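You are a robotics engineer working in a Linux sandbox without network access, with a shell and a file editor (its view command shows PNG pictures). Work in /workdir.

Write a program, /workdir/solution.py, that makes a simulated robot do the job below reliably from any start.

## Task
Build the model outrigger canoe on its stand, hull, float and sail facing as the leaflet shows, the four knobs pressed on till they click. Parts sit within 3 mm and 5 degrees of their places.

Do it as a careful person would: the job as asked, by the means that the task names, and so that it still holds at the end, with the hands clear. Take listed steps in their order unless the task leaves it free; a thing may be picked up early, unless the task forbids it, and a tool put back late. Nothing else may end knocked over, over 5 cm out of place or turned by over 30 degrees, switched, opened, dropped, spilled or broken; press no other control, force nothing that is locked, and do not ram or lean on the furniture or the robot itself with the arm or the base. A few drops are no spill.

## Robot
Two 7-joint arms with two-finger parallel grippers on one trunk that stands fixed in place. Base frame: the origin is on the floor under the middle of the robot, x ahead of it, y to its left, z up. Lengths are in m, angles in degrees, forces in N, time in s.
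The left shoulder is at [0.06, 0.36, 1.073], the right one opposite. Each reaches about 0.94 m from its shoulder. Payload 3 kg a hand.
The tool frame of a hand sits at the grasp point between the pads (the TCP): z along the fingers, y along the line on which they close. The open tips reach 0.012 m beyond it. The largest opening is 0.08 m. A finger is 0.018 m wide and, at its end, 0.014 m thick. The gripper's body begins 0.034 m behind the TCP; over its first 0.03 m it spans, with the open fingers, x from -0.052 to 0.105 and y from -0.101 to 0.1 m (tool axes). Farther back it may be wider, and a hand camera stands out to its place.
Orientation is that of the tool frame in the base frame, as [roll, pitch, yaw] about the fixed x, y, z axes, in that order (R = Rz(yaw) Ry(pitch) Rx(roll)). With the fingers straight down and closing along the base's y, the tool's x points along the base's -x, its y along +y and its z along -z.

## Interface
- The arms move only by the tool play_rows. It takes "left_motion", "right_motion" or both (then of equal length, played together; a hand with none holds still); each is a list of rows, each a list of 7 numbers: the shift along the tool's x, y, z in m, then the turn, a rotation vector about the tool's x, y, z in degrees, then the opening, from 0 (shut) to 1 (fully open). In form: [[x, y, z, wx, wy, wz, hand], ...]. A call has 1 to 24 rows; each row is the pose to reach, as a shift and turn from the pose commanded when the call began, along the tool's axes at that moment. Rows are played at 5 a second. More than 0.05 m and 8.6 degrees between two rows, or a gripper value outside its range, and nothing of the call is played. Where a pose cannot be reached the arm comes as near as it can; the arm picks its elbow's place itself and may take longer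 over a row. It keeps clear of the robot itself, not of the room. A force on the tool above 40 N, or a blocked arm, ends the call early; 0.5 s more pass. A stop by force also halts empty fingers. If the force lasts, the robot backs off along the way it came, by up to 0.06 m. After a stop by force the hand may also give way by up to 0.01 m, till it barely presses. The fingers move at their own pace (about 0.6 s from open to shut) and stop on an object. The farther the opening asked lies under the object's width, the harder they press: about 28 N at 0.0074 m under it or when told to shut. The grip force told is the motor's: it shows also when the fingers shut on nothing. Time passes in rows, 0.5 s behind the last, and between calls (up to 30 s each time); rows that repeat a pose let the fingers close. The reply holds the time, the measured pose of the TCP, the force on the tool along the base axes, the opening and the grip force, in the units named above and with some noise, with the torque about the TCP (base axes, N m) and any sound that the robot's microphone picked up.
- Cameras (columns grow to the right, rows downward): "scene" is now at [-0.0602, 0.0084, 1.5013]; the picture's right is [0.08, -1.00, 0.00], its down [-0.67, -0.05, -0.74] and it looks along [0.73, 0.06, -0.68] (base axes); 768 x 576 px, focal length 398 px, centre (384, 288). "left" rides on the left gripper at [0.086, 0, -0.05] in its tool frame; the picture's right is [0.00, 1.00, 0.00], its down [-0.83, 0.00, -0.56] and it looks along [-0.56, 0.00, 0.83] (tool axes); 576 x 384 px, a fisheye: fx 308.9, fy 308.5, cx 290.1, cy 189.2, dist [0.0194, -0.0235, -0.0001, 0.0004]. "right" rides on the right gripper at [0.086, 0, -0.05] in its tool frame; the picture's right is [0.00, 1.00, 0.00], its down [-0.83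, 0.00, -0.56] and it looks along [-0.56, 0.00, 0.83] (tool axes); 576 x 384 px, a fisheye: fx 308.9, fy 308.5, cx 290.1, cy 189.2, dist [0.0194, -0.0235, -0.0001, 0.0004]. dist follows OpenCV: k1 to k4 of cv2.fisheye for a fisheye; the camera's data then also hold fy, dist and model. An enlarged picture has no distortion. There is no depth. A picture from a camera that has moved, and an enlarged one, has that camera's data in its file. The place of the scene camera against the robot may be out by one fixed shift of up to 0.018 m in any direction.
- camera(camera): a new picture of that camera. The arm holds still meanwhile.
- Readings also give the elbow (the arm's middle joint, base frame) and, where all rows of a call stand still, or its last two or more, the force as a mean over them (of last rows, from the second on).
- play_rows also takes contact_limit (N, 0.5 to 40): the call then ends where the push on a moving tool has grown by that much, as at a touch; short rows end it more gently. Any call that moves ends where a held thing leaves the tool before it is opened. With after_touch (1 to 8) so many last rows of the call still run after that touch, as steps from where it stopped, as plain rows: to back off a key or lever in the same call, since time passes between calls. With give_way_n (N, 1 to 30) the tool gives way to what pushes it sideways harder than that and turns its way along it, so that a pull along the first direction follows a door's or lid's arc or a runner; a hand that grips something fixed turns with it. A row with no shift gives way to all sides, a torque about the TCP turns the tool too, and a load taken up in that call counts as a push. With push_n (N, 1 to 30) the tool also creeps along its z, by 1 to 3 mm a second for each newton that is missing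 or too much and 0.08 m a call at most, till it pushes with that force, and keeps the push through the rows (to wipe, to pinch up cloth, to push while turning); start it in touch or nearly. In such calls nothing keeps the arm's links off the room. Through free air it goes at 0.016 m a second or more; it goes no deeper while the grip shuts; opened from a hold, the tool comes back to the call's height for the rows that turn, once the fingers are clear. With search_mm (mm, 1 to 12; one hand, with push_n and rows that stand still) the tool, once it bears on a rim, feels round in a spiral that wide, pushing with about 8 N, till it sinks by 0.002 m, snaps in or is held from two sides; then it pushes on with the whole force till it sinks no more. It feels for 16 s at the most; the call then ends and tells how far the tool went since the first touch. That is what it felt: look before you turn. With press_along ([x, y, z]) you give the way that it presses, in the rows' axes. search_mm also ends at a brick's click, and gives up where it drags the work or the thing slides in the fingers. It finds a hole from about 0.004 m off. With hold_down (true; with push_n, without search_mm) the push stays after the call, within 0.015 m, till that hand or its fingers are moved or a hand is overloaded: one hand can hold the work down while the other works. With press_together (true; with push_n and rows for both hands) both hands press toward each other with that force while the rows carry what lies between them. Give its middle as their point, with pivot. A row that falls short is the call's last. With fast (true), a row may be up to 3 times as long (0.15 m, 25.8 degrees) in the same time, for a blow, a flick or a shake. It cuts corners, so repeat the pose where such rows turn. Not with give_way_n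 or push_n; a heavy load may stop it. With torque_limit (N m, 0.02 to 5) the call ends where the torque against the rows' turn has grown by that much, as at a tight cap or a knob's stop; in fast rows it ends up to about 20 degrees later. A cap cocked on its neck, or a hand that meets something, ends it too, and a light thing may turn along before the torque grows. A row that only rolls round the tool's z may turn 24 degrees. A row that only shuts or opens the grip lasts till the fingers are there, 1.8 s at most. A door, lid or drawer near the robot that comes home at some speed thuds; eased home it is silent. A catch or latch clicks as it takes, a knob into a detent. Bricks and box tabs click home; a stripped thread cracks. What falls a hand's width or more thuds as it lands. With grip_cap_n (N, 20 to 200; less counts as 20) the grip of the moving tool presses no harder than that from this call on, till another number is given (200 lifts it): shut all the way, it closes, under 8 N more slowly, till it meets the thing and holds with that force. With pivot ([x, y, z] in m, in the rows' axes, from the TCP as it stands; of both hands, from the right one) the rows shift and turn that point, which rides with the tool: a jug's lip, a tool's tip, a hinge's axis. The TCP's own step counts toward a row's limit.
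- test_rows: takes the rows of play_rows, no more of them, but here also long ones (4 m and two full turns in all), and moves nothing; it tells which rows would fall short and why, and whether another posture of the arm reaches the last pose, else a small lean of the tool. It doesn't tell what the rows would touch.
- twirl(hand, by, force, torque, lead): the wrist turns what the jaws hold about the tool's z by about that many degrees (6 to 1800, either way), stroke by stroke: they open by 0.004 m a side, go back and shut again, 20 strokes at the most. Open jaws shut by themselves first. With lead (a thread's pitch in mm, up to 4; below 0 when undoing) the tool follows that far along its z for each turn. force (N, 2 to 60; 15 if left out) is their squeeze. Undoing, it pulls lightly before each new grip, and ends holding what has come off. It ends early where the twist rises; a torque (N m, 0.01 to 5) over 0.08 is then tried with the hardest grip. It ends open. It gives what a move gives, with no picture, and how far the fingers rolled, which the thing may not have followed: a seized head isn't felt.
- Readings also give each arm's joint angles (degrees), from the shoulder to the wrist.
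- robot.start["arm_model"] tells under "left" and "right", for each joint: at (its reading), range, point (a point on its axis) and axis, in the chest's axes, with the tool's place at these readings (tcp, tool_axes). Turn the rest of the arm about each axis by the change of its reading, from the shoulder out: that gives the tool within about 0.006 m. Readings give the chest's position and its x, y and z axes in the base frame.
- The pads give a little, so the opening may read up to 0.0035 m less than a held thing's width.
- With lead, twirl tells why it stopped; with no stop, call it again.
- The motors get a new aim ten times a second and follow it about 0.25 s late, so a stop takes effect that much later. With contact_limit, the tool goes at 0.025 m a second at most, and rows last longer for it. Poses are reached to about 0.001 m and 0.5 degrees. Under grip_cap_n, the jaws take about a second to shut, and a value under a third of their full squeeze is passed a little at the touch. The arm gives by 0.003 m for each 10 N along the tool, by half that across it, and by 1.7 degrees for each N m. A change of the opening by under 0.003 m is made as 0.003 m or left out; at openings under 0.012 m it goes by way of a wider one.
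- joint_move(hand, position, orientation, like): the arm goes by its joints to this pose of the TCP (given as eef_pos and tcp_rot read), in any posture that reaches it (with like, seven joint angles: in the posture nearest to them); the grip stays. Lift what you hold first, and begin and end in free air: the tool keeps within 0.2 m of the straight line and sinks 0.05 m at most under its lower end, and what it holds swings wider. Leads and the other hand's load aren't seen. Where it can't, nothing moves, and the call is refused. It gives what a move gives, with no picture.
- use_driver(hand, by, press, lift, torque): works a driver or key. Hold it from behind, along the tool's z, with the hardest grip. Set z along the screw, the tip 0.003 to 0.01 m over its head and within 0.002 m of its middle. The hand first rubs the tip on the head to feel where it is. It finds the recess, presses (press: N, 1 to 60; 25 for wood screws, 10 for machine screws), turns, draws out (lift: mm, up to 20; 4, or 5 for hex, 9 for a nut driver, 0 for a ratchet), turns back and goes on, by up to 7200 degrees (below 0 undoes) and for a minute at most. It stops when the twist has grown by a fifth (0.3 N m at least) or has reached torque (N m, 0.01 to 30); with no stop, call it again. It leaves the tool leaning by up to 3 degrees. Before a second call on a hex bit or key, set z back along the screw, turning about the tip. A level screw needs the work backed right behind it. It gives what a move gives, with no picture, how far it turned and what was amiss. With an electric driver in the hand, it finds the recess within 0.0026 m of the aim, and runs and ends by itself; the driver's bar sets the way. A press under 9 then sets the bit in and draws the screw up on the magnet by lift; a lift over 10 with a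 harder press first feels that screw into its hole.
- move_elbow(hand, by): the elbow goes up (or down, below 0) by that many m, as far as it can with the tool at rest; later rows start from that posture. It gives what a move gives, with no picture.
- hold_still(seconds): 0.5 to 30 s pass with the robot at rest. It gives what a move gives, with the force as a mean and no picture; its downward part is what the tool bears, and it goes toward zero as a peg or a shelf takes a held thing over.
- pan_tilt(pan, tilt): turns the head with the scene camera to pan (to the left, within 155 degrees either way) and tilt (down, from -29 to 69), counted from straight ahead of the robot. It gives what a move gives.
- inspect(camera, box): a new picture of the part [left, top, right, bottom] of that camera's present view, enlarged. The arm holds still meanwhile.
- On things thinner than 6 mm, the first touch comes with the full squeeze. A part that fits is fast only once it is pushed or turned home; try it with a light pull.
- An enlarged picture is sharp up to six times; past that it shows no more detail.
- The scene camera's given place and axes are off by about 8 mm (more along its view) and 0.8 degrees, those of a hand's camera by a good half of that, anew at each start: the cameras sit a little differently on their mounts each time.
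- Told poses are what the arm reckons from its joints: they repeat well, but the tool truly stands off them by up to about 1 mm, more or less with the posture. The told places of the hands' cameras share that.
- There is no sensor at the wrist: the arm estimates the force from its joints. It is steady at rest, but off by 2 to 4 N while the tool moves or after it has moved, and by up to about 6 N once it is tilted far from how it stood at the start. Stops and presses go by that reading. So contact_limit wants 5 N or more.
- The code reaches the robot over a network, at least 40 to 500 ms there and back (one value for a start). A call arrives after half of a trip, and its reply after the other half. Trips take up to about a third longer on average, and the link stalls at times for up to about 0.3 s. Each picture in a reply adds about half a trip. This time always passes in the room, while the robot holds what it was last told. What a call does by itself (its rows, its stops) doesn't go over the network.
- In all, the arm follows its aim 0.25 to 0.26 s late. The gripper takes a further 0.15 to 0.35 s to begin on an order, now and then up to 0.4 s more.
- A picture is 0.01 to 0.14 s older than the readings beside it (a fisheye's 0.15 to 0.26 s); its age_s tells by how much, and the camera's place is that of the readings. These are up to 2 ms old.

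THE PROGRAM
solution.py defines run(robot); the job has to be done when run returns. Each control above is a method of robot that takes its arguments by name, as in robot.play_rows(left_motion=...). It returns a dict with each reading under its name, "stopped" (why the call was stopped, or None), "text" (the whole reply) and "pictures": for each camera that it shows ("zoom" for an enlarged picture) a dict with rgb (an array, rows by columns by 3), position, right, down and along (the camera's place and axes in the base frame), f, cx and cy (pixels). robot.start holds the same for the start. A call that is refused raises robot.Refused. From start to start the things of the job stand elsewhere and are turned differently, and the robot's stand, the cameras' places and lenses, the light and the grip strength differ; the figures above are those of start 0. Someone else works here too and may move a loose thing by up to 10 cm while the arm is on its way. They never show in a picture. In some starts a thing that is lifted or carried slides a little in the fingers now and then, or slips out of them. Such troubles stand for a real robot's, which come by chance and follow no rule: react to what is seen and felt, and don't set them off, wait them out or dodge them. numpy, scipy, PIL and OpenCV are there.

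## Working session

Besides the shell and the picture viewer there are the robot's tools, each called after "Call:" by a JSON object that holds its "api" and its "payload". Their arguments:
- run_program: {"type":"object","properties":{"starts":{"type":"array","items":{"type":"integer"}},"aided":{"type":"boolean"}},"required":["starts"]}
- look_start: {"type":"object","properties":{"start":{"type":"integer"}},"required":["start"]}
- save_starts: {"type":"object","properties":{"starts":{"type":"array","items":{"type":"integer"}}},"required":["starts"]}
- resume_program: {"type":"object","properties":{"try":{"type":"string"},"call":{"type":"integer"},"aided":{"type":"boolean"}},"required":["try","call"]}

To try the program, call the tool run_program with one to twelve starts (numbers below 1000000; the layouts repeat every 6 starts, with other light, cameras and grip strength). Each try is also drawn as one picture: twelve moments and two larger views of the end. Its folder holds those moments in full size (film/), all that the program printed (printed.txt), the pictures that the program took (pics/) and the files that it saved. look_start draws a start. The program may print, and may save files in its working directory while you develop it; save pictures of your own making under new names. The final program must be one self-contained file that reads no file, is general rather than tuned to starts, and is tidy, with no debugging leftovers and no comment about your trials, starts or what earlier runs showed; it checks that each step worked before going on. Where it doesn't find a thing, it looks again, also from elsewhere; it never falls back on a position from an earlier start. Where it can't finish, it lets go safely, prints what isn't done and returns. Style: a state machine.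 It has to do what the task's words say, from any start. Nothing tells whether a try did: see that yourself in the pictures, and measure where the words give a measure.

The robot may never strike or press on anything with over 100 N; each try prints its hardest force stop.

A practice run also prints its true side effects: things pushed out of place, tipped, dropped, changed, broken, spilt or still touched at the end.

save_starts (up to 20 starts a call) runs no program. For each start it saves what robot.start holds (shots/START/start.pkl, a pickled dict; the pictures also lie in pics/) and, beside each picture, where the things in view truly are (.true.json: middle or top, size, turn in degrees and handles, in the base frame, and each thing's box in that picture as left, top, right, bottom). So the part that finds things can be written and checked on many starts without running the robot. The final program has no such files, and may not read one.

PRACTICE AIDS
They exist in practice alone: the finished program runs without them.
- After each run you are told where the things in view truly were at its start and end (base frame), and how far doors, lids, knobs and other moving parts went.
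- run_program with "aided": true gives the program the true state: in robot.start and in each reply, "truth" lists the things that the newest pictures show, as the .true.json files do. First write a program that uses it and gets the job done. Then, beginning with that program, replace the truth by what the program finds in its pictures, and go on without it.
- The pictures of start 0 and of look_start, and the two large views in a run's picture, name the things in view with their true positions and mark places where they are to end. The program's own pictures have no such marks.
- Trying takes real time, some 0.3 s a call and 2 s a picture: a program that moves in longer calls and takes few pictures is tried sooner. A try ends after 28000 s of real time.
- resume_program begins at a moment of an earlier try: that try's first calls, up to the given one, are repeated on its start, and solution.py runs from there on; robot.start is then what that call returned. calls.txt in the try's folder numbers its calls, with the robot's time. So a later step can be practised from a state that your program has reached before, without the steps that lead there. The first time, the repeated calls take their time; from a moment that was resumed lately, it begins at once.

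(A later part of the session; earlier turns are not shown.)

```bash
cd /workdir; sed -n 1490,1960p solution.py
```

```text
# How far a rough look may be off, in mm and degrees.
ROUGH = dict(stand=(5, 2), hull=(5, 2), float=(6, 2), leaflet=(12, 3), sail=(4, 4))
FACES = [frame(rotation=turn(axis, degrees))
         for axis, degrees in (('x', 0), ('x', 90), ('x', -90), ('x', 180), ('y', 90), ('y', -90))]


def sight(view, thing, spread, scene):
    return locate(view, thing.shape, thing.pose, spread, scene)


def convincing(fit):
    return fit.quality > 0.5 and fit.colour > 0.15 and fit.quality + fit.colour / 2 > 0.9


def rank(fit):
    return fit.merit + 0.5 * fit.colour + 0.1 * np.log(fit.points + 1)


def on_table(kind, mm=None, degrees=None, sag=0.05):
    """How far a thing that stands on the table may be off after a rough look."""
    mm, degrees = ROUGH.get(kind, (4, 5)) if mm is None else (mm, degrees)
    lean, sag = (1.5, 1) if kind == 'sail' else (0.03, sag)
    return spread_of([mm, mm, sag], [lean, lean, degrees])


def anyhow(thing, mm):
    """How far a thing that lies anyhow may be off: it rolls most easily about its long axis."""
    shape, axes = thing.shape, thing.pose[:3, :3]
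    variance = shape.cloud.var(0)
    degrees = np.minimum(mm * MM / np.sqrt(variance.sum() - variance) / DEG, 12)
    return spread_of(mm, degrees, axes, -axes @ shape.cloud.mean(0))


def leeway(thing, closely=False):
    if thing.astray:
        return anyhow(thing, 0.7 if closely else 1.5)
    return on_table(thing.kind, 1, 1, sag=0.7) if closely else on_table(thing.kind)


class Poll:
    """What the colours in some views say on the pose of one more thing of a kind, upright or tumbled."""

    def __init__(self, room, views, kind, tumbled):
        self.room, self.views, self.kind, self.tumbled = room, views, kind, tumbled
        self.shape, self.random = SHAPES[kind], np.random.default_rng(0)
        self.body, self.taken = self.shape.paint[0][1], cKDTree(np.r_[cloud_of(room.things), [(9, 9, 9)]])
        self.votes = [[self._votes(view, colour) for colour, _ in self.shape.paint] for view in views]

    def _votes(self, view, colour):
        """Known things have no say; where a thing may lie on them, only those of a like colour have none."""
        known = view.silhouette(self.room.scene(), ALIKE[colour] if self.tumbled else COLOURS)
        fringe = 3 + 2 * int(1.5 * MM * view.scale(view.onto_height(view.centre, self.room.height)[0]))
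        blind = cv2.dilate(known | view.silhouette(view.covers), np.ones((fringe, fringe)))
        return colour_votes(view, colour, blind > 0)

    def on_top(self, points, margin=0.0):
        """Which points lie over the table top, in front of the leaflet or beside it."""
        room, (x, y) = self.room, points.T[:2]
        over = (x > room.front - margin) & (x < 1.1 + margin) & (y > room.right - margin) & (y < room.left + margin)
        for leaflet in room.all('leaflet'):
            local = carry(inverse(leaflet.pose), points)
            over &= (local[:, 1] < margin - 0.1) | (np.abs(local[:, 0]) > 0.22)
        return over

    def possible(self, poses):
        """Which poses lie on the table and clear of known things. The leaflet and the stand face the robot."""
        room, middles = self.room, carry_each(poses, self.shape.middle[None])[:, 0]
        facing = (poses[:, 0, 1] > 0.6) | (self.kind not in ('leaflet', 'stand'))
        if self.kind == 'leaflet':
            return facing & self.on_top(middles, 0.02)
        x, _, z = carry_each(poses, self.shape.extremes[::1 + len(self.shape.extremes) // 24]).T
        clear = self.taken.query(middles, distance_upper_bound=0.02)[0] > (4 if self.tumbled else 12) * MM
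        return (facing & clear & self.on_top(middles) & (x.max(0) < 1.12)
                & (x.min(0) > room.front - 0.04 - 0.06 * self.tumbled) & (z.min(0) > room.height - 3 * MM))

    def scores(self, poses):
        """The mean vote on each pose."""
        votes = [vote[view.at(view.project(carry_each(poses, points)))]
                 for view, votes in zip(self.views, self.votes) for (_, points), vote in zip(self.shape.paint, votes)]
        return np.concatenate(votes, 1).mean(1)

    def shaken(self, poses, size):
        """The poses moved at random, so that their points move by about this size."""
        variance, free = self.body.var(0), self.tumbled
        shifts, turns = self.random.normal(size=(2, len(poses), 3))
        turns *= np.minimum(size / np.sqrt(variance.sum() - variance), 0.35)
        turns = np.einsum('nij,nj->ni', poses[:, :3, :3], turns) * (free, free, 1)
        shaken = poses.copy()
        shaken[:, :3, :3] = Rotation.from_rotvec(turns).as_matrix() @ poses[:, :3, :3]
        shaken[:, :3, 3] += size * shifts * (1, 1, free) + (poses - shaken)[:, :3, :3] @ self.body.mean(0)
        return shaken

    def trials(self, face, count):
        """Poses on this face that put some point of the shape on a pixel of its colour."""
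        random, height, batches = self.random, self.room.height, [np.zeros((0, 4, 4))]
        for view, votes in zip(self.views, self.votes):
            seeds = np.argwhere(votes[0] > 0)[:, ::-1]
            seeds = seeds[self.on_top(view.onto_height(seeds, height), 0.6 if self.kind == 'leaflet' else 0.03)]
            if len(seeds) < 12:
                continue
            poses = np.tile(face, (count, 1, 1))
            yaws = random.uniform(0, 2 * np.pi, count)
            poses[:, :3] = Rotation.from_rotvec(np.outer(yaws, UP)).as_matrix() @ face[:3]
            poses = self.shaken(poses, 6 * MM * self.tumbled)
            rise = 0.065 * self.tumbled * random.random(count) ** 3
            poses[:, 2, 3] += height + rise - lowest(poses, self.shape.extremes)
            points = np.einsum('nij,nj->ni', poses[:, :3, :3], random.choice(self.body, count)) + poses[:, :3, 3]
            poses[:, :2, 3] += (view.onto_height(random.choice(seeds, count), points[:, 2:]) - points)[:, :2]
            batches.append(poses)
        return np.concatenate(batches)

    def spot(self, face, count):
        """The best few (score, pose) on about this face, by ever finer random trials."""
        poses, radius = self.trials(face, 11000 // len(self.views)), self.shape.radius
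        sizes = np.geomspace(0.12 * radius, 0.5 * MM, 8) if self.tumbled else np.array([0.12, 0.06, 0.03]) * radius
        for size in [*sizes, 0]:
            poses = poses[self.possible(poses)]
            scores, best = self.scores(poses), []
            marks, left = carry_each(poses, self.body[:8]).reshape(-1, 24), scores.copy()
            while len(best) < (count if not size else 8 if self.tumbled else 24) and left.max(initial=0) > 0:
                best.append(left.argmax())
                left[np.abs(marks - marks[best[-1]]).mean(1) < 0.08 * radius] = 0
            if not size or not best:
                return list(zip(scores[best], poses[best]))
            poses = np.r_[poses[best], self.shaken(np.repeat(poses[best], 2400 // len(best), 0), size)]

    def spots(self, count=3):
        """Rough poses on all the faces on which the thing may rest, the best first."""
        faces = [face for face in FACES if np.ptp(self.shape.corners @ face[2, :3]) < 0.1]
        spots = [spot for face in (faces if self.tumbled else FACES[:1]) for spot in self.spot(face, count)]
        return [pose for _, pose in sorted(spots, key=lambda spot: -spot[0])]


def search(room, view, kind):
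    """The best match in the view for one more upright thing of this kind, or None."""
    poses = room.sail_stands() if kind == 'sail' else Poll(room, [view], kind, tumbled=False).spots()
    if kind == 'hull':
        poses += [pose @ flat(0, 0, 0, 180) for pose in poses]
    spread = on_table(kind) if kind == 'sail' else on_table(kind, 3 + 30 * SHAPES[kind].radius, 5)
    fits = [sight(view, Thing(kind, pose), spread, room.scene()) for pose in poses]
    fits = [fit for fit in fits if convincing(fit) or (kind == 'leaflet' and fit.colour > 0.4)]
    return max(fits, key=rank, default=None)


def take_stock(room, views, kinds):
    """Add to the room those missing things of these kinds that the views show upright."""
    for kind in kinds:
        while kind in room.missing():
            fits = [fit for fit in (search(room, view, kind) for view in views) if fit]
            if not fits:
                break
            room.things.append(Thing(kind, max(fits, key=rank).pose))


def confirm(room, views):
    """Follow the stand if it has been moved, and forget the things that the views show to be gone."""
    stand = room.the('stand')
    for mm, degrees in ((5, 2), (15, 5), (45, 12)):
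        fit = max((sight(view, stand, on_table('stand', mm, degrees), room.scene(stand)) for view in views), key=rank)
        if convincing(fit):
            if apart(fit.pose, stand.pose)[0] > 4 * MM:
                room.shift(stand, fit.pose)
            break
    for thing in room.others(*room.built(), *room.all('leaflet')):
        scene, points = room.scene(thing), carry(thing.pose, thing.shape.paint[0][1])
        clear = [view for view in views
                 if np.mean(view.inside(view.project(points)) & ~view.hidden(points, scene)) > 0.6]
        if clear and not any(convincing(sight(view, thing, leeway(thing), scene)) for view in clear):
            room.things.remove(thing)


def leads(room, views, kind):
    """A few points at which the views suggest a missing part."""
    fits = sorted(filter(None, (search(room, view, kind) for view in views)), key=rank, reverse=True)
    poses = [fit.pose for fit in fits] + Poll(room, views, kind, tumbled=True).spots()
    points = []
    for point in (carry(pose, SHAPES[kind].middle) for pose in poses):
        if all(np.linalg.norm((point - other)[:2]) > 0.03 + SHAPES[kind].radius / 2 for other in points):
            points.append(point)
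    return points[:2]


def recognise(room, views, kind, guesses):
    """The part of this kind that close views from several sides show, however it lies; or None."""
    shape, scene, fits = SHAPES[kind], room.scene(), []
    for tumbled in (False, True)[kind == 'sail':]:
        for pose in Poll(room, views, kind, tumbled).spots(2) + list(guesses) * tumbled:
            for _ in range(2):
                spread = anyhow(Thing(kind, pose), 2) if tumbled else on_table(kind)
                fit = refine([(view, shape) for view in views], pose, pose, spread, scene)
                pose = fit.pose
            fit.colour = np.mean([colour_match(view, shape, pose, scene) for view in views])
            if not room.overlaps(Thing(kind, pose)):
                fits.append((fit.merit + 0.03 * (not tumbled), fit))
    merit, fit = max(fits, key=lambda pair: pair[0], default=(0, None))
    if merit < 0.62:
        return None
    if kind == 'boom' and fit.pose[2, 2] < 0:
        fit.pose = fit.pose @ frame(2 * shape.middle, turn('x', 180))
    thing = Thing(kind, fit.pose, astray=True)
    room.settle(thing)
    return thing


def measure_table(room, views):
    """The edges of the table top. The wall stands at its right edge."""
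    points = []
    for view in views:
        top = (view.colours['table'] & (view.silhouette(view.covers) == 0)).astype(np.uint8)
        count, labels = cv2.connectedComponents(cv2.morphologyEx(top, cv2.MORPH_OPEN, np.ones((9, 9))))
        patches = [np.argwhere(labels == label)[::5, ::-1] for label in range(1, count)]
        patches = [view.onto_height(patch, room.height) for patch in patches if len(patch) > 1000]
        points += [patch for patch in patches if 0.55 < np.median(patch[:, 0]) < 1.0]
    if not points:
        raise Lost('the table is not in sight')
    points = np.concatenate(points)
    points = points[points[:, 0] < 1.0]
    strips = [[points[np.rint(points[:, axis] / 0.02) == number, 1 - axis] for number in numbers]
              for axis, numbers in ((1, range(-20, 28)), (0, range(29, 45)))]
    along, across = (np.array([(strip.min(), strip.max()) for strip in group if len(strip)]) for group in strips)
    room.front, (room.right, room.left) = np.percentile(along[:, 0], 60), np.median(across, 0)


# --------------------------------------------------------- the state machine

REST = dict(left=(0.45, 0.55, 1.05), right=(0.42, -0.36, 1.05))
OVERVIEWS = [dict(left=(0.55, 0.29, 1.12), right=(0.53, -0.16, 1.13)),
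             dict(left=(0.66, 0.42, 1.1), right=(0.62, -0.02, 1.12)),
             dict(left=(0.62, 0.12, 1.1), right=(0.6, -0.34, 1.12))]
HALVES = dict(left=(-0.12, 0.62), right=(-0.52, 0.25))
HOVER, ENTRY = 2.5 * MM, 4 * MM  # a part is aimed so far over its place, and first lowered so far into it
HANDOVER = 70 * MM  # how far a hand draws back after passing the sail on
TIGHT = ('cover', 'seat', 'sail')  # the parts with least play
PROBES = [(0, 0), (0, 0), (-1, 0), (1, 0), (0, 1), (0, -1), (-2, 0), (2, 0)]  # where each attempt aims, in plays
LEAD = dict(hull=0.6 * MM, float=0.6 * MM, knob=0.4 * MM)  # their places are seen so much too far ahead
PRESS_LIMIT = 35  # N
PATIENCE, TROUBLE, DETOUR = 40, 3, 1  # what one step may spend, and what a trouble and a detour cost


def say(*words):
    print(*words, flush=True)


class Skills:
    """Moving and looking, as the states need them."""

    def __init__(self, robot):
        readings = dict(robot.start)
        self.hands = {side: Hand(robot, side, readings) for side in ('left', 'right')}
        self.room = Room()

    def other(self, hand):
        return self.hands['left' if hand.side == 'right' else 'right']

    def free_hands(self):
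        return [hand for hand in self.hands.values() if not hand.load]

    def go(self, hand, target):
        way = self.room.route(hand, target)
        if way is None:
            raise Blocked(f'there is no free way for the {hand.side} hand')
        hand.move(*way, stride=0.02 if hand.load else 0.04, roomy=True)

    def rest(self, hand):
        if not hand.load and apart(hand.pose, tool_pose(REST[hand.side]))[0] > 0.02:
            self.go(hand, tool_pose(REST[hand.side]))

    def travel(self, hand, target):
        self.rest(self.other(hand))
        self.go(hand, target)

    def grasp(self, thing, make_plan):
        """Look at the thing from close by and grip it; the plan is checked anew for the pose that is seen."""
        plan = make_plan(None)
        for _ in range(3):
            if plan is None:
                break
            hand = plan.hand
            hand.opening = plan.width + spare_to_grip(thing.kind)
            self.travel(hand, raised(plan.tool, 0.045))
            self.find(hand.look(thing.corners, 0.15), thing, leeway(thing))
            if thing.astray:
                self.room.settle(thing)
            former, plan = plan, make_plan(plan)
            if plan and former.is_like(plan.hand, plan.tool, plan.width):
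                self.close_in(thing, plan)
                return plan
        if thing.astray:
            self.room.forget(thing)
        raise Trouble(f'no grip on the {thing.kind} holds up at a closer look')

    def close_in(self, thing, plan):
        """Grip the thing where the hand's camera sees it, which takes out the arm's own error."""
        hand = plan.hand
        hand.move(raised(plan.tool, 0.025))
        pose = self.see(hand.look(thing.corners, 0.12), thing, leeway(thing, closely=True))
        hand.move(raised(pose @ plan.grip, 0.012), stride=0.012)
        hand.move(pose @ plan.grip, stride=0.006)
        seen = inverse(hand.pose) @ pose
        hand.grip(0)
        if not max(plan.width - 6 * MM, 2.5 * MM) < hand.width < plan.width + (6 if thing.astray else 2) * MM:
            self.room.forget(thing)
            raise Lost(f'the fingers shut on {hand.width / MM:.0f} mm, not on the {thing.kind}')
        in_tool = inverse(plan.grip)
        in_tool[[0, 2], 3] = seen[[0, 2], 3]
        hand.load = Load(thing, in_tool, hand.width, thing.astray)

    def lift(self, hand):
        """Draw the load up, the sail along its mast, and see how it hangs in the fingers."""
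        thing = hand.load.thing
        if thing.kind == 'sail' and not thing.astray:
            hand.move(shifted(hand.pose, thing.pose[:3, 2] * 0.04), stride=0.008)
        else:
            clear = shifted(hand.pose, self.room.way_out(hand))
            hand.move(clear, raised(clear, 0.02), stride=0.008)
        self.find_load(hand.look(thing.corners, 0.2), hand)

    def release(self, hand, kind, way_out):
        hand.load = None
        hand.grip(hand.width + MM + spare_to_release(kind))
        hand.move(shifted(hand.pose, way_out), stride=0.01)

    def set_down(self, hand, places):
        """Lower the load on the first of the places that the hand can serve, and let go."""
        room, thing, back = self.room, hand.load.thing, inverse(hand.load.in_tool)
        places = (place for batch in places for place in itertools.islice(room.places_for_load(hand, batch), 4))
        place = next((place for place in places if room.route(hand, raised(place, 0.02) @ back)), None)
        if place is None:
            raise Trouble(f'there is no free place for the {thing.kind}')
        self.travel(hand, raised(place, 0.02) @ back)
        with suppress(Lost):
            self.find_load(hand.look(thing.corners, 0.2), hand)
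        hand.move(raised(place, 0.008) @ inverse(hand.load.in_tool), stride=0.006)
        hand.touch_down(thing.pose[2, 3] - place[2, 3])
        self.release(hand, thing.kind, room.way_off(hand))
        thing.pose = place

    def overview(self, places):
        """A wide view of its half of the table from each hand."""
        views = []
        for side, hand in self.hands.items():
            hand.opening = 0.0
            self.travel(hand, tool_pose(places[side], tilt=-18))
            hand.grip(0)
            views.append(hand.look([(x, y, self.room.height) for x in (0.5, 1.0) for y in HALVES[side]], 0))
        return views

    def examine(self, kind, point, guesses=()):
        """Look at a point closely from several sides; a part of this kind that lies there joins the room."""
        room, radius, views = self.room, SHAPES[kind].radius, []
        hand, poses = max(((hand, room.lookouts(hand, point, radius)) for hand in self.free_hands()),
                          key=lambda pair: len(pair[1]) - np.linalg.norm(pair[0].pose[:3, 3] - point))
        around = point + np.array(list(itertools.product((-1, 1), (-1, 1), (0,)))) * (0.03 + 0.8 * radius)
        for pose in poses:
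            hand.opening = FULL_OPENING
            with suppress(Blocked):
                self.travel(hand, pose)
                views.append(hand.look(around, 0.0, detail=2.5))
        thing = recognise(room, views, kind, guesses) if len(views) > 1 else None
        room.things += [thing] if thing else []
        return thing

    def see(self, view, thing, spread):
        """A thing's pose in the view; it has to be about where it is expected."""
        room = self.room
        fit = sight(view, thing, spread, room.scene(thing))
        if fit.merit < (0.52 if thing in room.built() else 0.58):
            room.forget(thing)
            raise Lost(f'the {thing.kind} is not where it was')
        return fit.pose

    def find(self, view, thing, spread):
        """Update a thing's pose from the view. The stand and what lies in its cradles are expected level."""
        room = self.room
        if thing.kind == 'stand' or (thing.step and thing.step.base == 'stand'):
            room.shift(thing, level(thing.pose, room.height + CRADLE * MM * (thing.kind != 'stand')))
        room.shift(thing, self.see(view, thing, spread))

    def find_load(self, view, hand):
        """Update how the load lies in the fingers: it slides along the pads and swings between them."""
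        thing, axes = hand.load.thing, hand.pose[:3, :3]
        lever, scene = thing.pose[:3, 3] - hand.pose[:3, 3], self.room.scene(thing)
        fit = sight(view, thing, spread_of((1, 0.4, 1), (0.6, 1.5, 1), axes, lever), scene)
        for enough, mm, degrees in ((0.8, (5, 0.7, 7), (2, 10, 3)), (0.6, (5, 1.5, 7), (8, 20, 8))):
            if min(fit.quality, fit.proof) < enough:
                slid = sight(view, thing, spread_of(mm, degrees, axes, lever), scene)
                fit = slid if slid.merit > fit.merit + 0.05 else fit
        self.accept_load(fit, hand)

    def accept_load(self, fit, hand):
        if fit.merit < 0.62:
            raise Lost(f'the {hand.load.thing.kind} is not seen in the fingers')
        hand.load.thing.pose, hand.load.in_tool = fit.pose, inverse(hand.pose) @ fit.pose


class Planner(Skills):
    """What to take next, where to put what is in the way, and where to slide the stand."""

    def __init__(self, robot):
        super().__init__(robot)
        self.step = self.stand_home = self.work_place = None

    def stand_is_away(self):
        return apart(self.room.the('stand').pose, self.work_place)[0] > 0.02

    def track(self):
        """The stand all along its way to the work place, and the whole canoe there."""
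        stand = self.room.the('stand').pose
        if not self.stand_is_away():
            return canoe(stand, STEPS)
        way = [Thing('stand', between(stand, self.work_place, share)) for share in (0, 0.3, 0.6)]
        return way + canoe(self.work_place, STEPS)

    def plan_step(self, thing, step, without=(), keep=None):
        """A plan for the step with this thing, among the things as they will stand when its turn comes."""
        room, earlier, away = self.room, STEPS[:STEPS.index(step)], self.stand_is_away()
        if thing.astray:
            return None
        built = room.built()
        if away or step is not self.step:
            built = canoe(self.work_place if away else room.the('stand').pose, earlier)
        gone = {other.kind for other in earlier + [step]} if step is not self.step else ()
        rest = [other for other in room.others(thing, *room.built(), *without) if other.kind not in gone]
        bases = {other.kind: other.pose for other in built}
        goals = [step.goal(bases, twist) for twist in TWISTS.get(step.kind, (0,))]
        if step.kind == 'hull' and away:
            return room.plan([self.hands['right']], thing, goals, step.depth, room.built() + rest, built + rest, keep)
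        return room.plan(self.free_hands(), thing, goals, step.depth, built + rest, keep=keep)

    def next_step_for(self, thing):
        return next(step for step in self.room.to_do() if step.kind == thing.kind)

    def in_the_way(self, thing, pose):
        """Whether the stand would run into the thing at this pose, or the canoe would all but shut it in."""
        track, placed = cloud_of(self.track()), Thing(thing.kind, pose)
        gaps, nearest = cKDTree(track).query(placed.cloud)
        if not 0.012 < gaps.min() < 0.15:
            return gaps.min() < 0.15
        placed.pose = shifted(pose, 6 * MM * unit((track[nearest[gaps.argmin()]] - placed.middle) * (1, 1, 0)))
        return self.plan_step(placed, self.next_step_for(thing), [thing]) is None

    def free_places(self, thing, rest=np.eye(4)):
        return self.room.free_places(thing, self.room.others(thing) + self.track(), rest)

    def can_take(self, thing, without=()):
        return self.room.plan(self.free_hands(), thing, [None], around=self.room.others(thing, *without)) is not None

    def spare_places(self, thing, shut_in=None):
        """A free place to which the thing can be taken, and from which it can be fitted; or none."""
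        room, hands = self.room, self.free_hands()
        if not self.can_take(thing):
            return []
        if thing.astray:
            return [None]
        if thing.kind == 'sail':
            return self.places_to_lay(thing)
        places = self.free_places(thing)
        if shut_in:
            places = places[np.linalg.norm(places[:, :3, 3] - shut_in.middle, axis=1) > 0.16]
        places = (place for place in places[:60] if room.plan(hands, thing, [place])
                  and self.plan_step(Thing(thing.kind, place), self.next_step_for(thing), [thing])
                  and not self.in_the_way(thing, place))
        return list(itertools.islice(places, 1))

    def places_to_lay(self, sail):
        """A pose with the sail's foot on the table and its top low over it, where it can be taken up again; or none."""
        room, hands = self.room, self.free_hands()
        sides = [self.free_places(sail, frame((0, 0, 5 * MM), turn('x', lean)))[:1200:5] for lean in (-75, 75)]
        for places in (side[first:first + 20] for first in range(0, 240, 20) for side in sides):
            plan = room.plan(hands, sail, places)
```

```bash
cd /workdir; sed -n 1960,2442p solution.py
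```

```text
            plan = room.plan(hands, sail, places)
            if plan:
                place = places[plan.goal]
                lying = Thing('sail', place @ frame(rotation=turn('x', np.copysign(15, place[2, 1]))), astray=True)
                if room.plan(hands, lying, [None], around=room.others(sail)):
                    return [place]
        return []

    def places_to_let_go(self, hand):
        """Batches of poses for the load, from the most upright that the grip allows on."""
        room, thing = self.room, hand.load.thing
        for _, rest in ways_down(thing, hand.load.in_tool, hand.width):
            if thing.kind != 'hull':
                yield self.free_places(thing, rest)
            yield room.free_places(thing, room.others(thing), rest)

    def blockers(self, thing):
        """As few loose parts as have to go to free this one, or else one that is next to it; the sail only at need."""
        points = cKDTree(thing.cloud)
        gaps = {other: points.query(other.cloud)[0].min() for other in self.room.loose() if other is not thing}
        near = [other for other in sorted(gaps, key=gaps.get) if gaps[other] < 0.13 or other.kind == 'sail']
        if not self.can_take(thing, near):
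            return [other for other in near if thing.astray and gaps[other] < 4 * MM]
        blockers = [other for other in near if self.can_take(other)]
        stuck = [thing] + [other for other in near if other not in blockers]
        freed = next((other for other in stuck if self.can_take(other, blockers)), None)
        for other in sorted(blockers[::-1], key=lambda other: other.kind != 'sail') if freed else []:
            if self.can_take(freed, [kept for kept in blockers if kept is not other]):
                blockers.remove(other)
        return blockers if freed else []

    def handle(self):
        """The stand is slid by the float, or by its cradle while that is empty."""
        return next((thing for thing in self.room.built() if thing.kind == 'float'), self.room.the('stand'))

    def plan_slide(self, place, keep=None):
        room, handle = self.room, self.handle()
        goal = place @ inverse(room.the('stand').pose) @ handle.pose
        around = room.slid(place, handle) + room.others(*room.riders())
        return room.plan(self.free_hands(), handle, [goal], around_goal=around, keep=keep)

    def stand_places(self, thing):
        """Places near by to which the stand can be slid so that the thing is no longer shut in, the best first."""
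        room, options = self.room, []
        for shift in itertools.product((0, -0.015, 0.03, 0.06), (0, -0.04, 0.04, -0.08, 0.08), [0]):
            place = shifted(room.the('stand').pose, shift)
            if any(shift) and thing not in room.riders() and room.can_slide(place):
                around = room.slid(place) + room.others(thing, *room.riders())
                plan = room.plan(self.free_hands(), thing, [None], around=around)
                options += [(plan.cost + 20 * np.linalg.norm(shift), place)] if plan else []
        return (place for _, place in sorted(options, key=lambda option: option[0]) if self.plan_slide(place))


class Job(Planner):
    """Each state is a method that returns the next state."""

    def __init__(self, robot):
        super().__init__(robot)
        self.hand = self.thing = self.place = None
        self.twist = self.attempt = 0
        self.patience, self.unsure, self.doubts = PATIENCE, False, []

    def run(self):
        state = self.calibrate
        while state:
            try:
                state = state() if self.patience > 0 else self.give_up()
            except (Trouble, ValueError) as trouble:
                say('Trouble:', trouble)
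                self.patience -= TROUBLE
                state = self.recover

    # ---- what has to be set aside

    def has_to_move(self, thing):
        """Whether a loose part has fallen over, or lies in the way of the stand and the hull."""
        if thing.kind == 'sail':
            return thing.astray and self.step.kind == 'sail'
        crowded = thing.kind != 'hull' and (self.step.kind == 'hull' or self.stand_is_away())
        return thing.astray or (crowded and self.in_the_way(thing, thing.pose))

    def set_aside(self, things, shut_in=None):
        """Choose the first of the things for which there is a spare place, well off a thing that it shuts in."""
        for thing in things:
            places = self.spare_places(thing, shut_in)
            if places:
                self.thing, self.place = thing, places[0]
                return True
        return False

    # ---- the joint that is being made

    def goal(self):
        return self.step.goal({thing.kind: thing.pose for thing in self.room.built()}, self.twist)

    def miss(self):
        """How far the load's joint is off its place, along the axes of the room."""
        return carry(self.thing.pose, self.step.joint) - carry(self.goal(), self.step.joint)

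    def look_at_joint(self, mm, lean=0.25):
        """Update the poses of the load and of its base from one picture."""
        hand, step = self.hand, self.step
        around = np.array(list(itertools.product((-1, 1), repeat=3))) * (0.09, 0.09, 0)
        joint = carry(self.goal(), step.joint)
        if step.kind == 'sail':
            return self.look_at_foot(joint + UP * step.depth, mm)
        view = hand.look(np.r_[self.thing.corners, joint + around])
        self.find_load(view, hand)
        for kind in {'boom': ('hull', 'float'), 'hull': ()}.get(step.kind, (step.base,)):
            give = 0.15 if kind == 'stand' else lean
            self.find(view, self.room.the(kind), spread_of([mm, mm, 0.3 + give], [give, give, mm / 2]))

    def look_at_foot(self, hole, mm):
        """The mast's foot hangs far below the camera, so it takes a much enlarged picture."""
        hand, sail, hull = self.hand, self.thing, self.room.the('hull')
        former = sail.pose
        self.find_load(hand.look(sail.corners), hand)
        view = hand.look([hole, sail.pose[:3, 3]], 0.16, detail=5)
        self.find(view, hull, on_table('hull', mm, 0.2))
        spread = spread_of(0.2, (0.3, 0.3, 0.7), lever=sail.pose[:3, 3] - hand.pose[:3, 3])
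        new, old = (sight(view, Thing('foot', pose), spread, self.room.scene(sail)) for pose in (sail.pose, former))
        self.accept_load(old if old.merit > new.merit + 0.05 else new, hand)

    def in_place(self, thing):
        """The sail's height is hard to see from above, and it leans within its play."""
        (distance, angle), slack = apart(thing.pose, self.goal()), 4.5 if thing.kind == 'sail' else 3.5
        return distance < slack * MM and (lean_of(thing.pose) if thing.kind == 'knob' else angle) < slack

    def was_lost_at_joint(self):
        return (self.thing is not None and self.thing.kind == self.step.kind and self.thing.kind in self.room.missing()
                and self.thing not in self.room.things and apart(self.thing.pose, self.goal())[0] < 0.04)

    # ---- states: finding things

    def calibrate(self):
        for side, hand in self.hands.items():
            for places in OVERVIEWS:
                if hand.trust < 0.65:
                    hand.move(tool_pose(places[side]), stride=0.04, roomy=True)
                    hand.calibrate()
        return self.survey

    def survey(self):
        """Find the table and all that stands on it, from further places where something is missing."""
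        room = self.room
        for places in OVERVIEWS:
            views = self.overview(places)
            if room.front is None:
                for hand, view in zip(self.hands.values(), views):
                    top = itertools.product(np.linspace(0.56, 0.95, 40), np.linspace(*HALVES[hand.side], 70))
                    hand.balance = view.balance = view.tint_at(np.array(at_height(top, room.height)))
                measure_table(room, views)
            take_stock(room, views, KIT)
            if not room.missing():
                break
        self.stand_home = room.the('stand').pose
        self.work_place = flat(room.front + 0.1, self.stand_home[1, 3], room.height, -90)
        return self.review if room.missing() else self.choose

    def review(self):
        """See what is still where it was, and look closely wherever a missing part may lie."""
        room, self.unsure = self.room, False
        if self.was_lost_at_joint():
            self.examine(self.step.kind, Thing(self.step.kind, self.goal()).middle, [self.goal()])
        for places in OVERVIEWS:
            views = self.overview(places)
            if places is OVERVIEWS[0]:
                confirm(room, views)
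            take_stock(room, views, ('leaflet', 'holder', 'sail'))
            for kind in (kind for kind in room.missing() if kind in PINCHES):
                for _ in range(KIT[kind] - len(room.all(kind))):
                    if not any(self.examine(kind, point) for point in leads(room, views, kind)):
                        break
            if not room.missing():
                break
        return self.choose

    # ---- states: making room

    def choose(self):
        """The next step in the leaflet's order, and the part for it; first, though, what has to be set aside."""
        room = self.room
        if not room.to_do():
            return self.return_stand
        if self.step is not room.to_do()[0]:
            self.step, self.twist = room.to_do()[0], 0
        parts = [thing for thing in room.loose() if thing.kind == self.step.kind]
        if not parts:
            raise Lost(f'no {self.step.kind} is in sight')
        for thing, twist in itertools.product(parts, TWISTS.get(self.step.kind, (0,))):
            self.thing, self.twist = thing, twist
            if self.in_place(thing):
                return self.press if self.step.kind == 'knob' else self.fitted
        if self.set_aside(filter(self.has_to_move, room.loose())):
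            return self.pick_aside
        if self.step.kind != 'hull' and self.stand_is_away():
            self.place = self.work_place
            if room.can_slide(self.place) and self.plan_slide(self.place):
                return self.slide_stand
            self.work_place = room.the('stand').pose
        plans = [(self.plan_step(thing, self.step), thing) for thing in parts]
        if any(plan for plan, _ in plans):
            self.thing = min((pair for pair in plans if pair[0]), key=lambda pair: pair[0].cost)[1]
            return self.pick
        return self.make_room

    def make_room(self):
        """No grip serves both ends: move the part itself, else what lies next to it, else the stand.

        Where the hull is to be fitted again, the float counts as loose, for it shuts the hull's cradle in.
        """
        parts = [thing for thing in self.room.loose() if thing.kind == self.step.kind]
        if self.step.kind == 'hull' and self.handle().step:
            self.handle().step = None
            return self.choose
        if self.set_aside(thing for thing in parts if thing.kind != 'sail'):
            return self.pick_aside
        for thing in parts:
            if self.set_aside(self.blockers(thing), thing):
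                return self.pick_aside
            self.place = next(self.stand_places(thing), None)
            if self.place is not None:
                return self.slide_stand
        for thing in parts:
            if thing.astray:
                self.room.forget(thing)
        raise Trouble(f'no grip serves the {self.step.name}')

    def pick_aside(self):
        self.patience -= DETOUR
        self.hand = self.grasp(self.thing, lambda keep: self.room.plan(
            self.free_hands(), self.thing, [self.place], keep=keep)).hand
        self.lift(self.hand)
        return self.hold_up if self.thing.kind == self.step.kind == 'sail' else self.put_down

    def put_down(self):
        """Set the load down, at the spare place if there is one."""
        spare = [] if self.place is None else [self.place[None]]
        self.set_down(self.hand, itertools.chain(spare, self.places_to_let_go(self.hand)))
        return self.look_again

    def look_again(self):
        """See how the thing that was let go has come to rest."""
        room, thing, self.place = self.room, self.thing, None
        if thing.astray or lean_of(thing.pose) > 1:
            room.forget(thing)
            if not self.examine(thing.kind, thing.middle):
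                raise Lost(f'the {thing.kind} is not where it was let go')
        else:
            self.find(self.hand.look(thing.corners, 0.15), thing, on_table(thing.kind))
        return self.review if self.unsure else self.choose

    def hold_up(self):
        """A fallen sail is held upright by its lower end, for the other hand to take it by its top."""
        room, hand, sail = self.room, self.hand, self.thing
        inward = -1 if hand.side == 'left' else 1
        grid = itertools.product((0.06, 0.14), (0.58, 0.68, 0.48), (-0.15, -0.08, 0, 0.1), range(0, 360, 20))
        places = np.array([flat(x, y * inward, room.height + z, yaw) for z, x, y, yaw in grid])
        places = places[(places @ inverse(hand.load.in_tool))[:, 1, 2] * inward > 0.3]
        clearance = Clearance(room, hand, hand.width + spare_to_release('sail'), cloud_of(room.others(sail)))
        for place in room.places_for_load(hand, places):
            held, holding = Thing('sail', place), place @ inverse(hand.load.in_tool)
            if (room.is_clear(held, sail) and clearance.is_free([holding, holding @ frame((0, 0, -HANDOVER))], 0)
                    and self.plan_step(held, self.step, [sail]) and room.route(hand, holding)):
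                self.travel(hand, holding)
                self.find_load(hand.look(sail.corners), hand)
                sail.astray = False
                return self.pick
        raise Trouble('there is no place at which both hands reach the sail')

    def hold_aside(self):
        """The far cradle is out of reach, and the hull has lain in the stand's way: hold it aside for a while."""
        room, hand = self.room, self.hand
        places = np.array([flat(room.front + x, self.work_place[1, 3] - 0.37, room.height + z, -90)
                           for z in (0.035, 0.07) for x in (0.08, 0.04, 0)])
        place = next((place for place in room.places_for_load(hand, places)
                      if room.is_clear(Thing('hull', place), self.thing)), places[-1])
        self.travel(hand, place @ inverse(hand.load.in_tool))
        self.place = self.work_place
        return self.slide_stand

    def slide_stand(self):
        room, stand = self.room, self.room.the('stand')
        self.patience -= DETOUR
        hand = self.grasp(self.handle(), lambda keep: self.plan_slide(self.place, keep)).hand
        hand.load, in_tool = None, inverse(hand.pose) @ level(stand.pose, room.height)
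        try:
            hand.move(self.place @ inverse(in_tool), stride=0.01)
        finally:
            room.shift(stand, level(hand.pose @ in_tool, room.height))
        self.release(hand, 'stand', UP * 0.1)
        self.find(hand.look(stand.corners), stand, on_table('stand'))
        self.place = None
        if self.other(hand).load:
            return self.bring
        return self.review if any(thing.astray for thing in room.things) else self.choose

    # ---- states: fitting a part

    def pick(self):
        thing, self.place = self.thing, None
        plan = self.grasp(thing, lambda keep: self.plan_step(thing, self.step, keep=keep))
        self.hand, self.twist = plan.hand, TWISTS.get(thing.kind, (0,))[plan.goal]
        helper = self.other(self.hand)
        if helper.load:
            self.release(helper, thing.kind, -HANDOVER * helper.pose[:3, 2])
        self.lift(self.hand)
        return self.hold_aside if self.stand_is_away() else self.bring

    def bring(self):
        hand, step = self.hand, self.step
        if step.kind == 'hull':
            stand, sightings = self.room.the('stand'), []
            for side in (-0.17, 0.07):
                self.travel(hand, self.goal() @ flat(0.04, side, 0.09) @ inverse(hand.load.in_tool))
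                sightings.append(self.see(hand.look(stand.corners), stand, spread_of([2, 2, 0.5], [0.15, 0.15, 1])))
            stand.pose = between(*sightings, 0.5)
        gripped = hand.load.in_tool
        self.travel(hand, raised(self.goal(), step.depth + 0.02 + hand.load.droop) @ inverse(gripped))
        self.look_at_joint(2.5)
        if apart(hand.load.in_tool, gripped)[1] > 8 and not list(self.room.places_for_load(hand, self.goal()[None])):
            raise Trouble(f'the {step.name} has slid too far in the fingers')
        self.attempt = 0
        return self.align

    def align(self):
        """Hold the part just over its place, square to it."""
        hand, height = self.hand, self.step.depth + HOVER
        for _ in range(3):
            hand.move(raised(self.goal(), height + 3 * MM) @ inverse(hand.load.in_tool), stride=0.006)
            self.look_at_joint(0.8)
            distance, angle = apart(self.thing.pose, raised(self.goal(), height + 3 * MM))
            if distance < 2 * MM and angle < 0.7:
                break
        play = (0.4 if self.step.kind in TIGHT else 1) * MM
        probe = np.array(PROBES[self.attempt]) * (play + 0.2 * MM) - (LEAD.get(self.step.kind, 0), 0)
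        aim = turn('z', heading(hand.pose) / DEG) @ np.r_[probe, height]
        for gain in (1, 0.8, 0.6, 0.6, 0.6, 0.6, 0.6, 0.6):
            hand.hop((aim - self.miss()) * (gain, gain, 1))
            if np.linalg.norm((self.miss() - aim)[:2]) < 0.6 * play:
                break
        return self.enter

    def enter(self):
        """Lower the part a little way in; where it stays on the rim, try again close by."""
        hand, step = self.hand, self.step
        short = hand.sink(self.miss()[2] - (step.depth - ENTRY) * (step.base != 'stand'))
        self.look_at_joint(0.8, 1.5 if step.kind == 'cover' else 0.25)
        if self.miss()[2] < step.depth - 2.6 * MM and short < 2.5 * MM:
            return self.seat
        hand.move(raised(hand.pose, 0.008 + max(short, 0)), stride=0.004)
        self.attempt += 1
        if self.attempt == len(PROBES):
            raise Trouble(f'the {step.name} does not go in')
        self.look_at_joint(1.5)
        return self.align

    def seat(self):
        hand, knob = self.hand, self.step.kind == 'knob'
        short = hand.sink(self.miss()[2] - (1.5 if knob else 0.5) * MM)
        if short > 1.5 * MM:
            hand.move(raised(hand.pose, short - MM), stride=0.004)
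        self.release(hand, self.step.kind, UP * (0.02 if knob else 0.04))
        self.thing.pose = self.goal()
        return self.press if knob else self.check

    def press(self):
        """A knob would slide in the pads, so it is pressed home with the shut fingertips."""
        hand, knob = self.hand, self.thing
        top = carry(self.goal(), (0, 0, knob.shape.high[2]))
        if np.linalg.norm(hand.pose[:3, 3] - top) > 0.03:
            plan = self.room.plan(self.free_hands(), Thing('knob', self.goal()), [None], around=self.room.others(knob))
            if plan is None:
                raise Trouble(f'no hand reaches the {self.step.name}')
            hand = self.hand = plan.hand
            self.travel(hand, raised(plan.tool, 0.025))
        hand.grip(0)
        for _ in range(3):
            self.find(hand.look(knob.corners, 0.3), knob, spread_of([1.5, 1.5, 0.5], 1))
            hand.move(tool_pose(top + UP * 0.0165, heading(hand.pose) / DEG), stride=0.004)
            clicked = hand.press(PRESS_LIMIT)
            hand.move(raised(hand.pose, 0.015), stride=0.008)
            if clicked:
                return self.fitted
        self.doubts.append(f'the {self.step.name} was pressed hard, but no click was heard')
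        return self.fitted

    def check(self):
        """See that the part sits in its place; one that doesn't has to be taken out again."""
        room, thing, step = self.room, self.thing, self.step
        view = self.hand.look(thing.corners, 0.3)
        if step.base != 'stand':
            self.find(view, room.the(step.base), on_table('hull', 1, 0.5))
        thing.pose = self.goal()
        self.find(view, thing, spread_of([1, 1, 2], [2, 2, 1]))
        if self.in_place(thing):
            return self.fitted
        room.forget(thing)
        raise Trouble(f'the {step.name} does not sit in its place')

    def fitted(self):
        if self.step.base != 'stand':
            self.thing.pose = self.goal()
        self.thing.step, self.thing.astray, self.patience = self.step, False, PATIENCE
        return self.choose

    # ---- states: the end, and troubles

    def return_stand(self):
        """Push the stand back to where it stood, with two fingertips against its near edge."""
        room, stand = self.room, self.room.the('stand')
        pusher = tool_pose((0, -0.094, 0.0175), -90, 30)
        behind = stand.pose @ flat(0, -0.01, 0) @ pusher
        points = cloud_of(room.others(*room.built()))
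        pushes = np.arange(self.stand_home[0, 3] - stand.pose[0, 3], 0.01, -0.01)
        for push, hand in itertools.product(pushes, self.hands.values()):
            place = shifted(stand.pose, (push, 0, 0))
            if (room.can_slide(place) and hand.arm.solve((place @ pusher)[None])[1][0]
                    and Clearance(room, hand, FULL_OPENING, points).approach(behind, 0.05) is not None):
                break
        else:
            return self.finish
        hand.opening = FULL_OPENING
        self.travel(hand, shifted(behind, -0.06 * behind[:3, 2]))
        hand.move(behind, stride=0.01)
        hand.move(stand.pose @ pusher, stride=0.003)
        hand.move(place @ pusher, stride=0.005)
        room.shift(stand, place)
        hand.move(place @ flat(0, -0.03, 0.01) @ pusher, shifted(place @ pusher, (-0.1, 0, 0.12)), stride=0.01)
        self.find(hand.look(stand.corners), stand, on_table('stand', 10, 4))
        return self.finish

    def finish(self):
        for hand in self.hands.values():
            self.rest(hand)
        if apart(self.room.the('stand').pose, self.stand_home)[0] > 0.04:
            self.doubts.append('the stand is not back where it stood')
        say('The canoe is built' + (', but ' + '; '.join(self.doubts) if self.doubts else '') + '.')
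        return None

    def recover(self):
        """Free the hands, put down what is still held, and look at the table anew."""
        self.unsure, self.place = True, None
        for hand in self.hands.values():
            if hand.load and hand.load.is_gone(hand.width):
                self.room.forget(hand.load.thing)
                hand.load = None
            if not hand.load and hand.opening == 0 and hand.width > 2 * MM:
                hand.grip(hand.width + 0.008)
            flipped = abs(hand.joints[4]) > 120 * DEG and not hand.load
            if hand.pose[2, 3] < 0.98:
                with suppress(Bumped):
                    hand.move(raised(hand.pose, 1.0 - hand.pose[2, 3] if flipped else 0.04), stride=0.01)
            if flipped and hand.pose[2, 3] > 0.95:
                rest = tool_pose(REST[hand.side])
                hand.swing(rest, hand.arm.solve(rest[None])[0][0])
        for hand in self.hands.values():
            if hand.load:
                self.hand, self.thing = hand, hand.load.thing
                self.room.things += [self.thing] * (self.thing not in self.room.things)
                if self.thing.kind == self.step.kind == 'sail':
                    return self.hold_up if hand.load.pinched else self.bring
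                return self.put_down
        return self.survey if self.work_place is None else self.review

    def give_up(self):
        for hand in self.hands.values():
            with suppress(Trouble, ValueError):
                if hand.load and not hand.load.is_gone(hand.width):
                    self.set_down(hand, self.places_to_let_go(hand))
            with suppress(Trouble, ValueError):
                for _ in range(10):
                    if hand.load and not hand.load.is_gone(hand.width):
                        hand.touch_down(np.clip(hand.load.thing.corners[:, 2].min() - self.room.height, 0, 0.04))
            with suppress(Trouble, ValueError):
                self.release(hand, 'stand', UP * 0.02)
                self.rest(hand)
        say('Not done:', ', '.join(step.name for step in self.room.to_do()) or 'putting the stand back')
        return None


def run(robot):
    Job(robot).run()
```

```bash
sleep 240; cat /tmp/sim_a.txt /tmp/sim_b.txt; cd /workdir; tail -5 solution.py; md5sum solution.py
```

```text
0 OK 81 [] slide_stand:
1 OK 101 [] slide_stand:
3 OK 108 [] slide_stand:
4 OK 85 [] slide_stand:
        return None


def run(robot):
    Job(robot).run()
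fb7d86e901befc888dfdbaaa4862467d  solution.py
```

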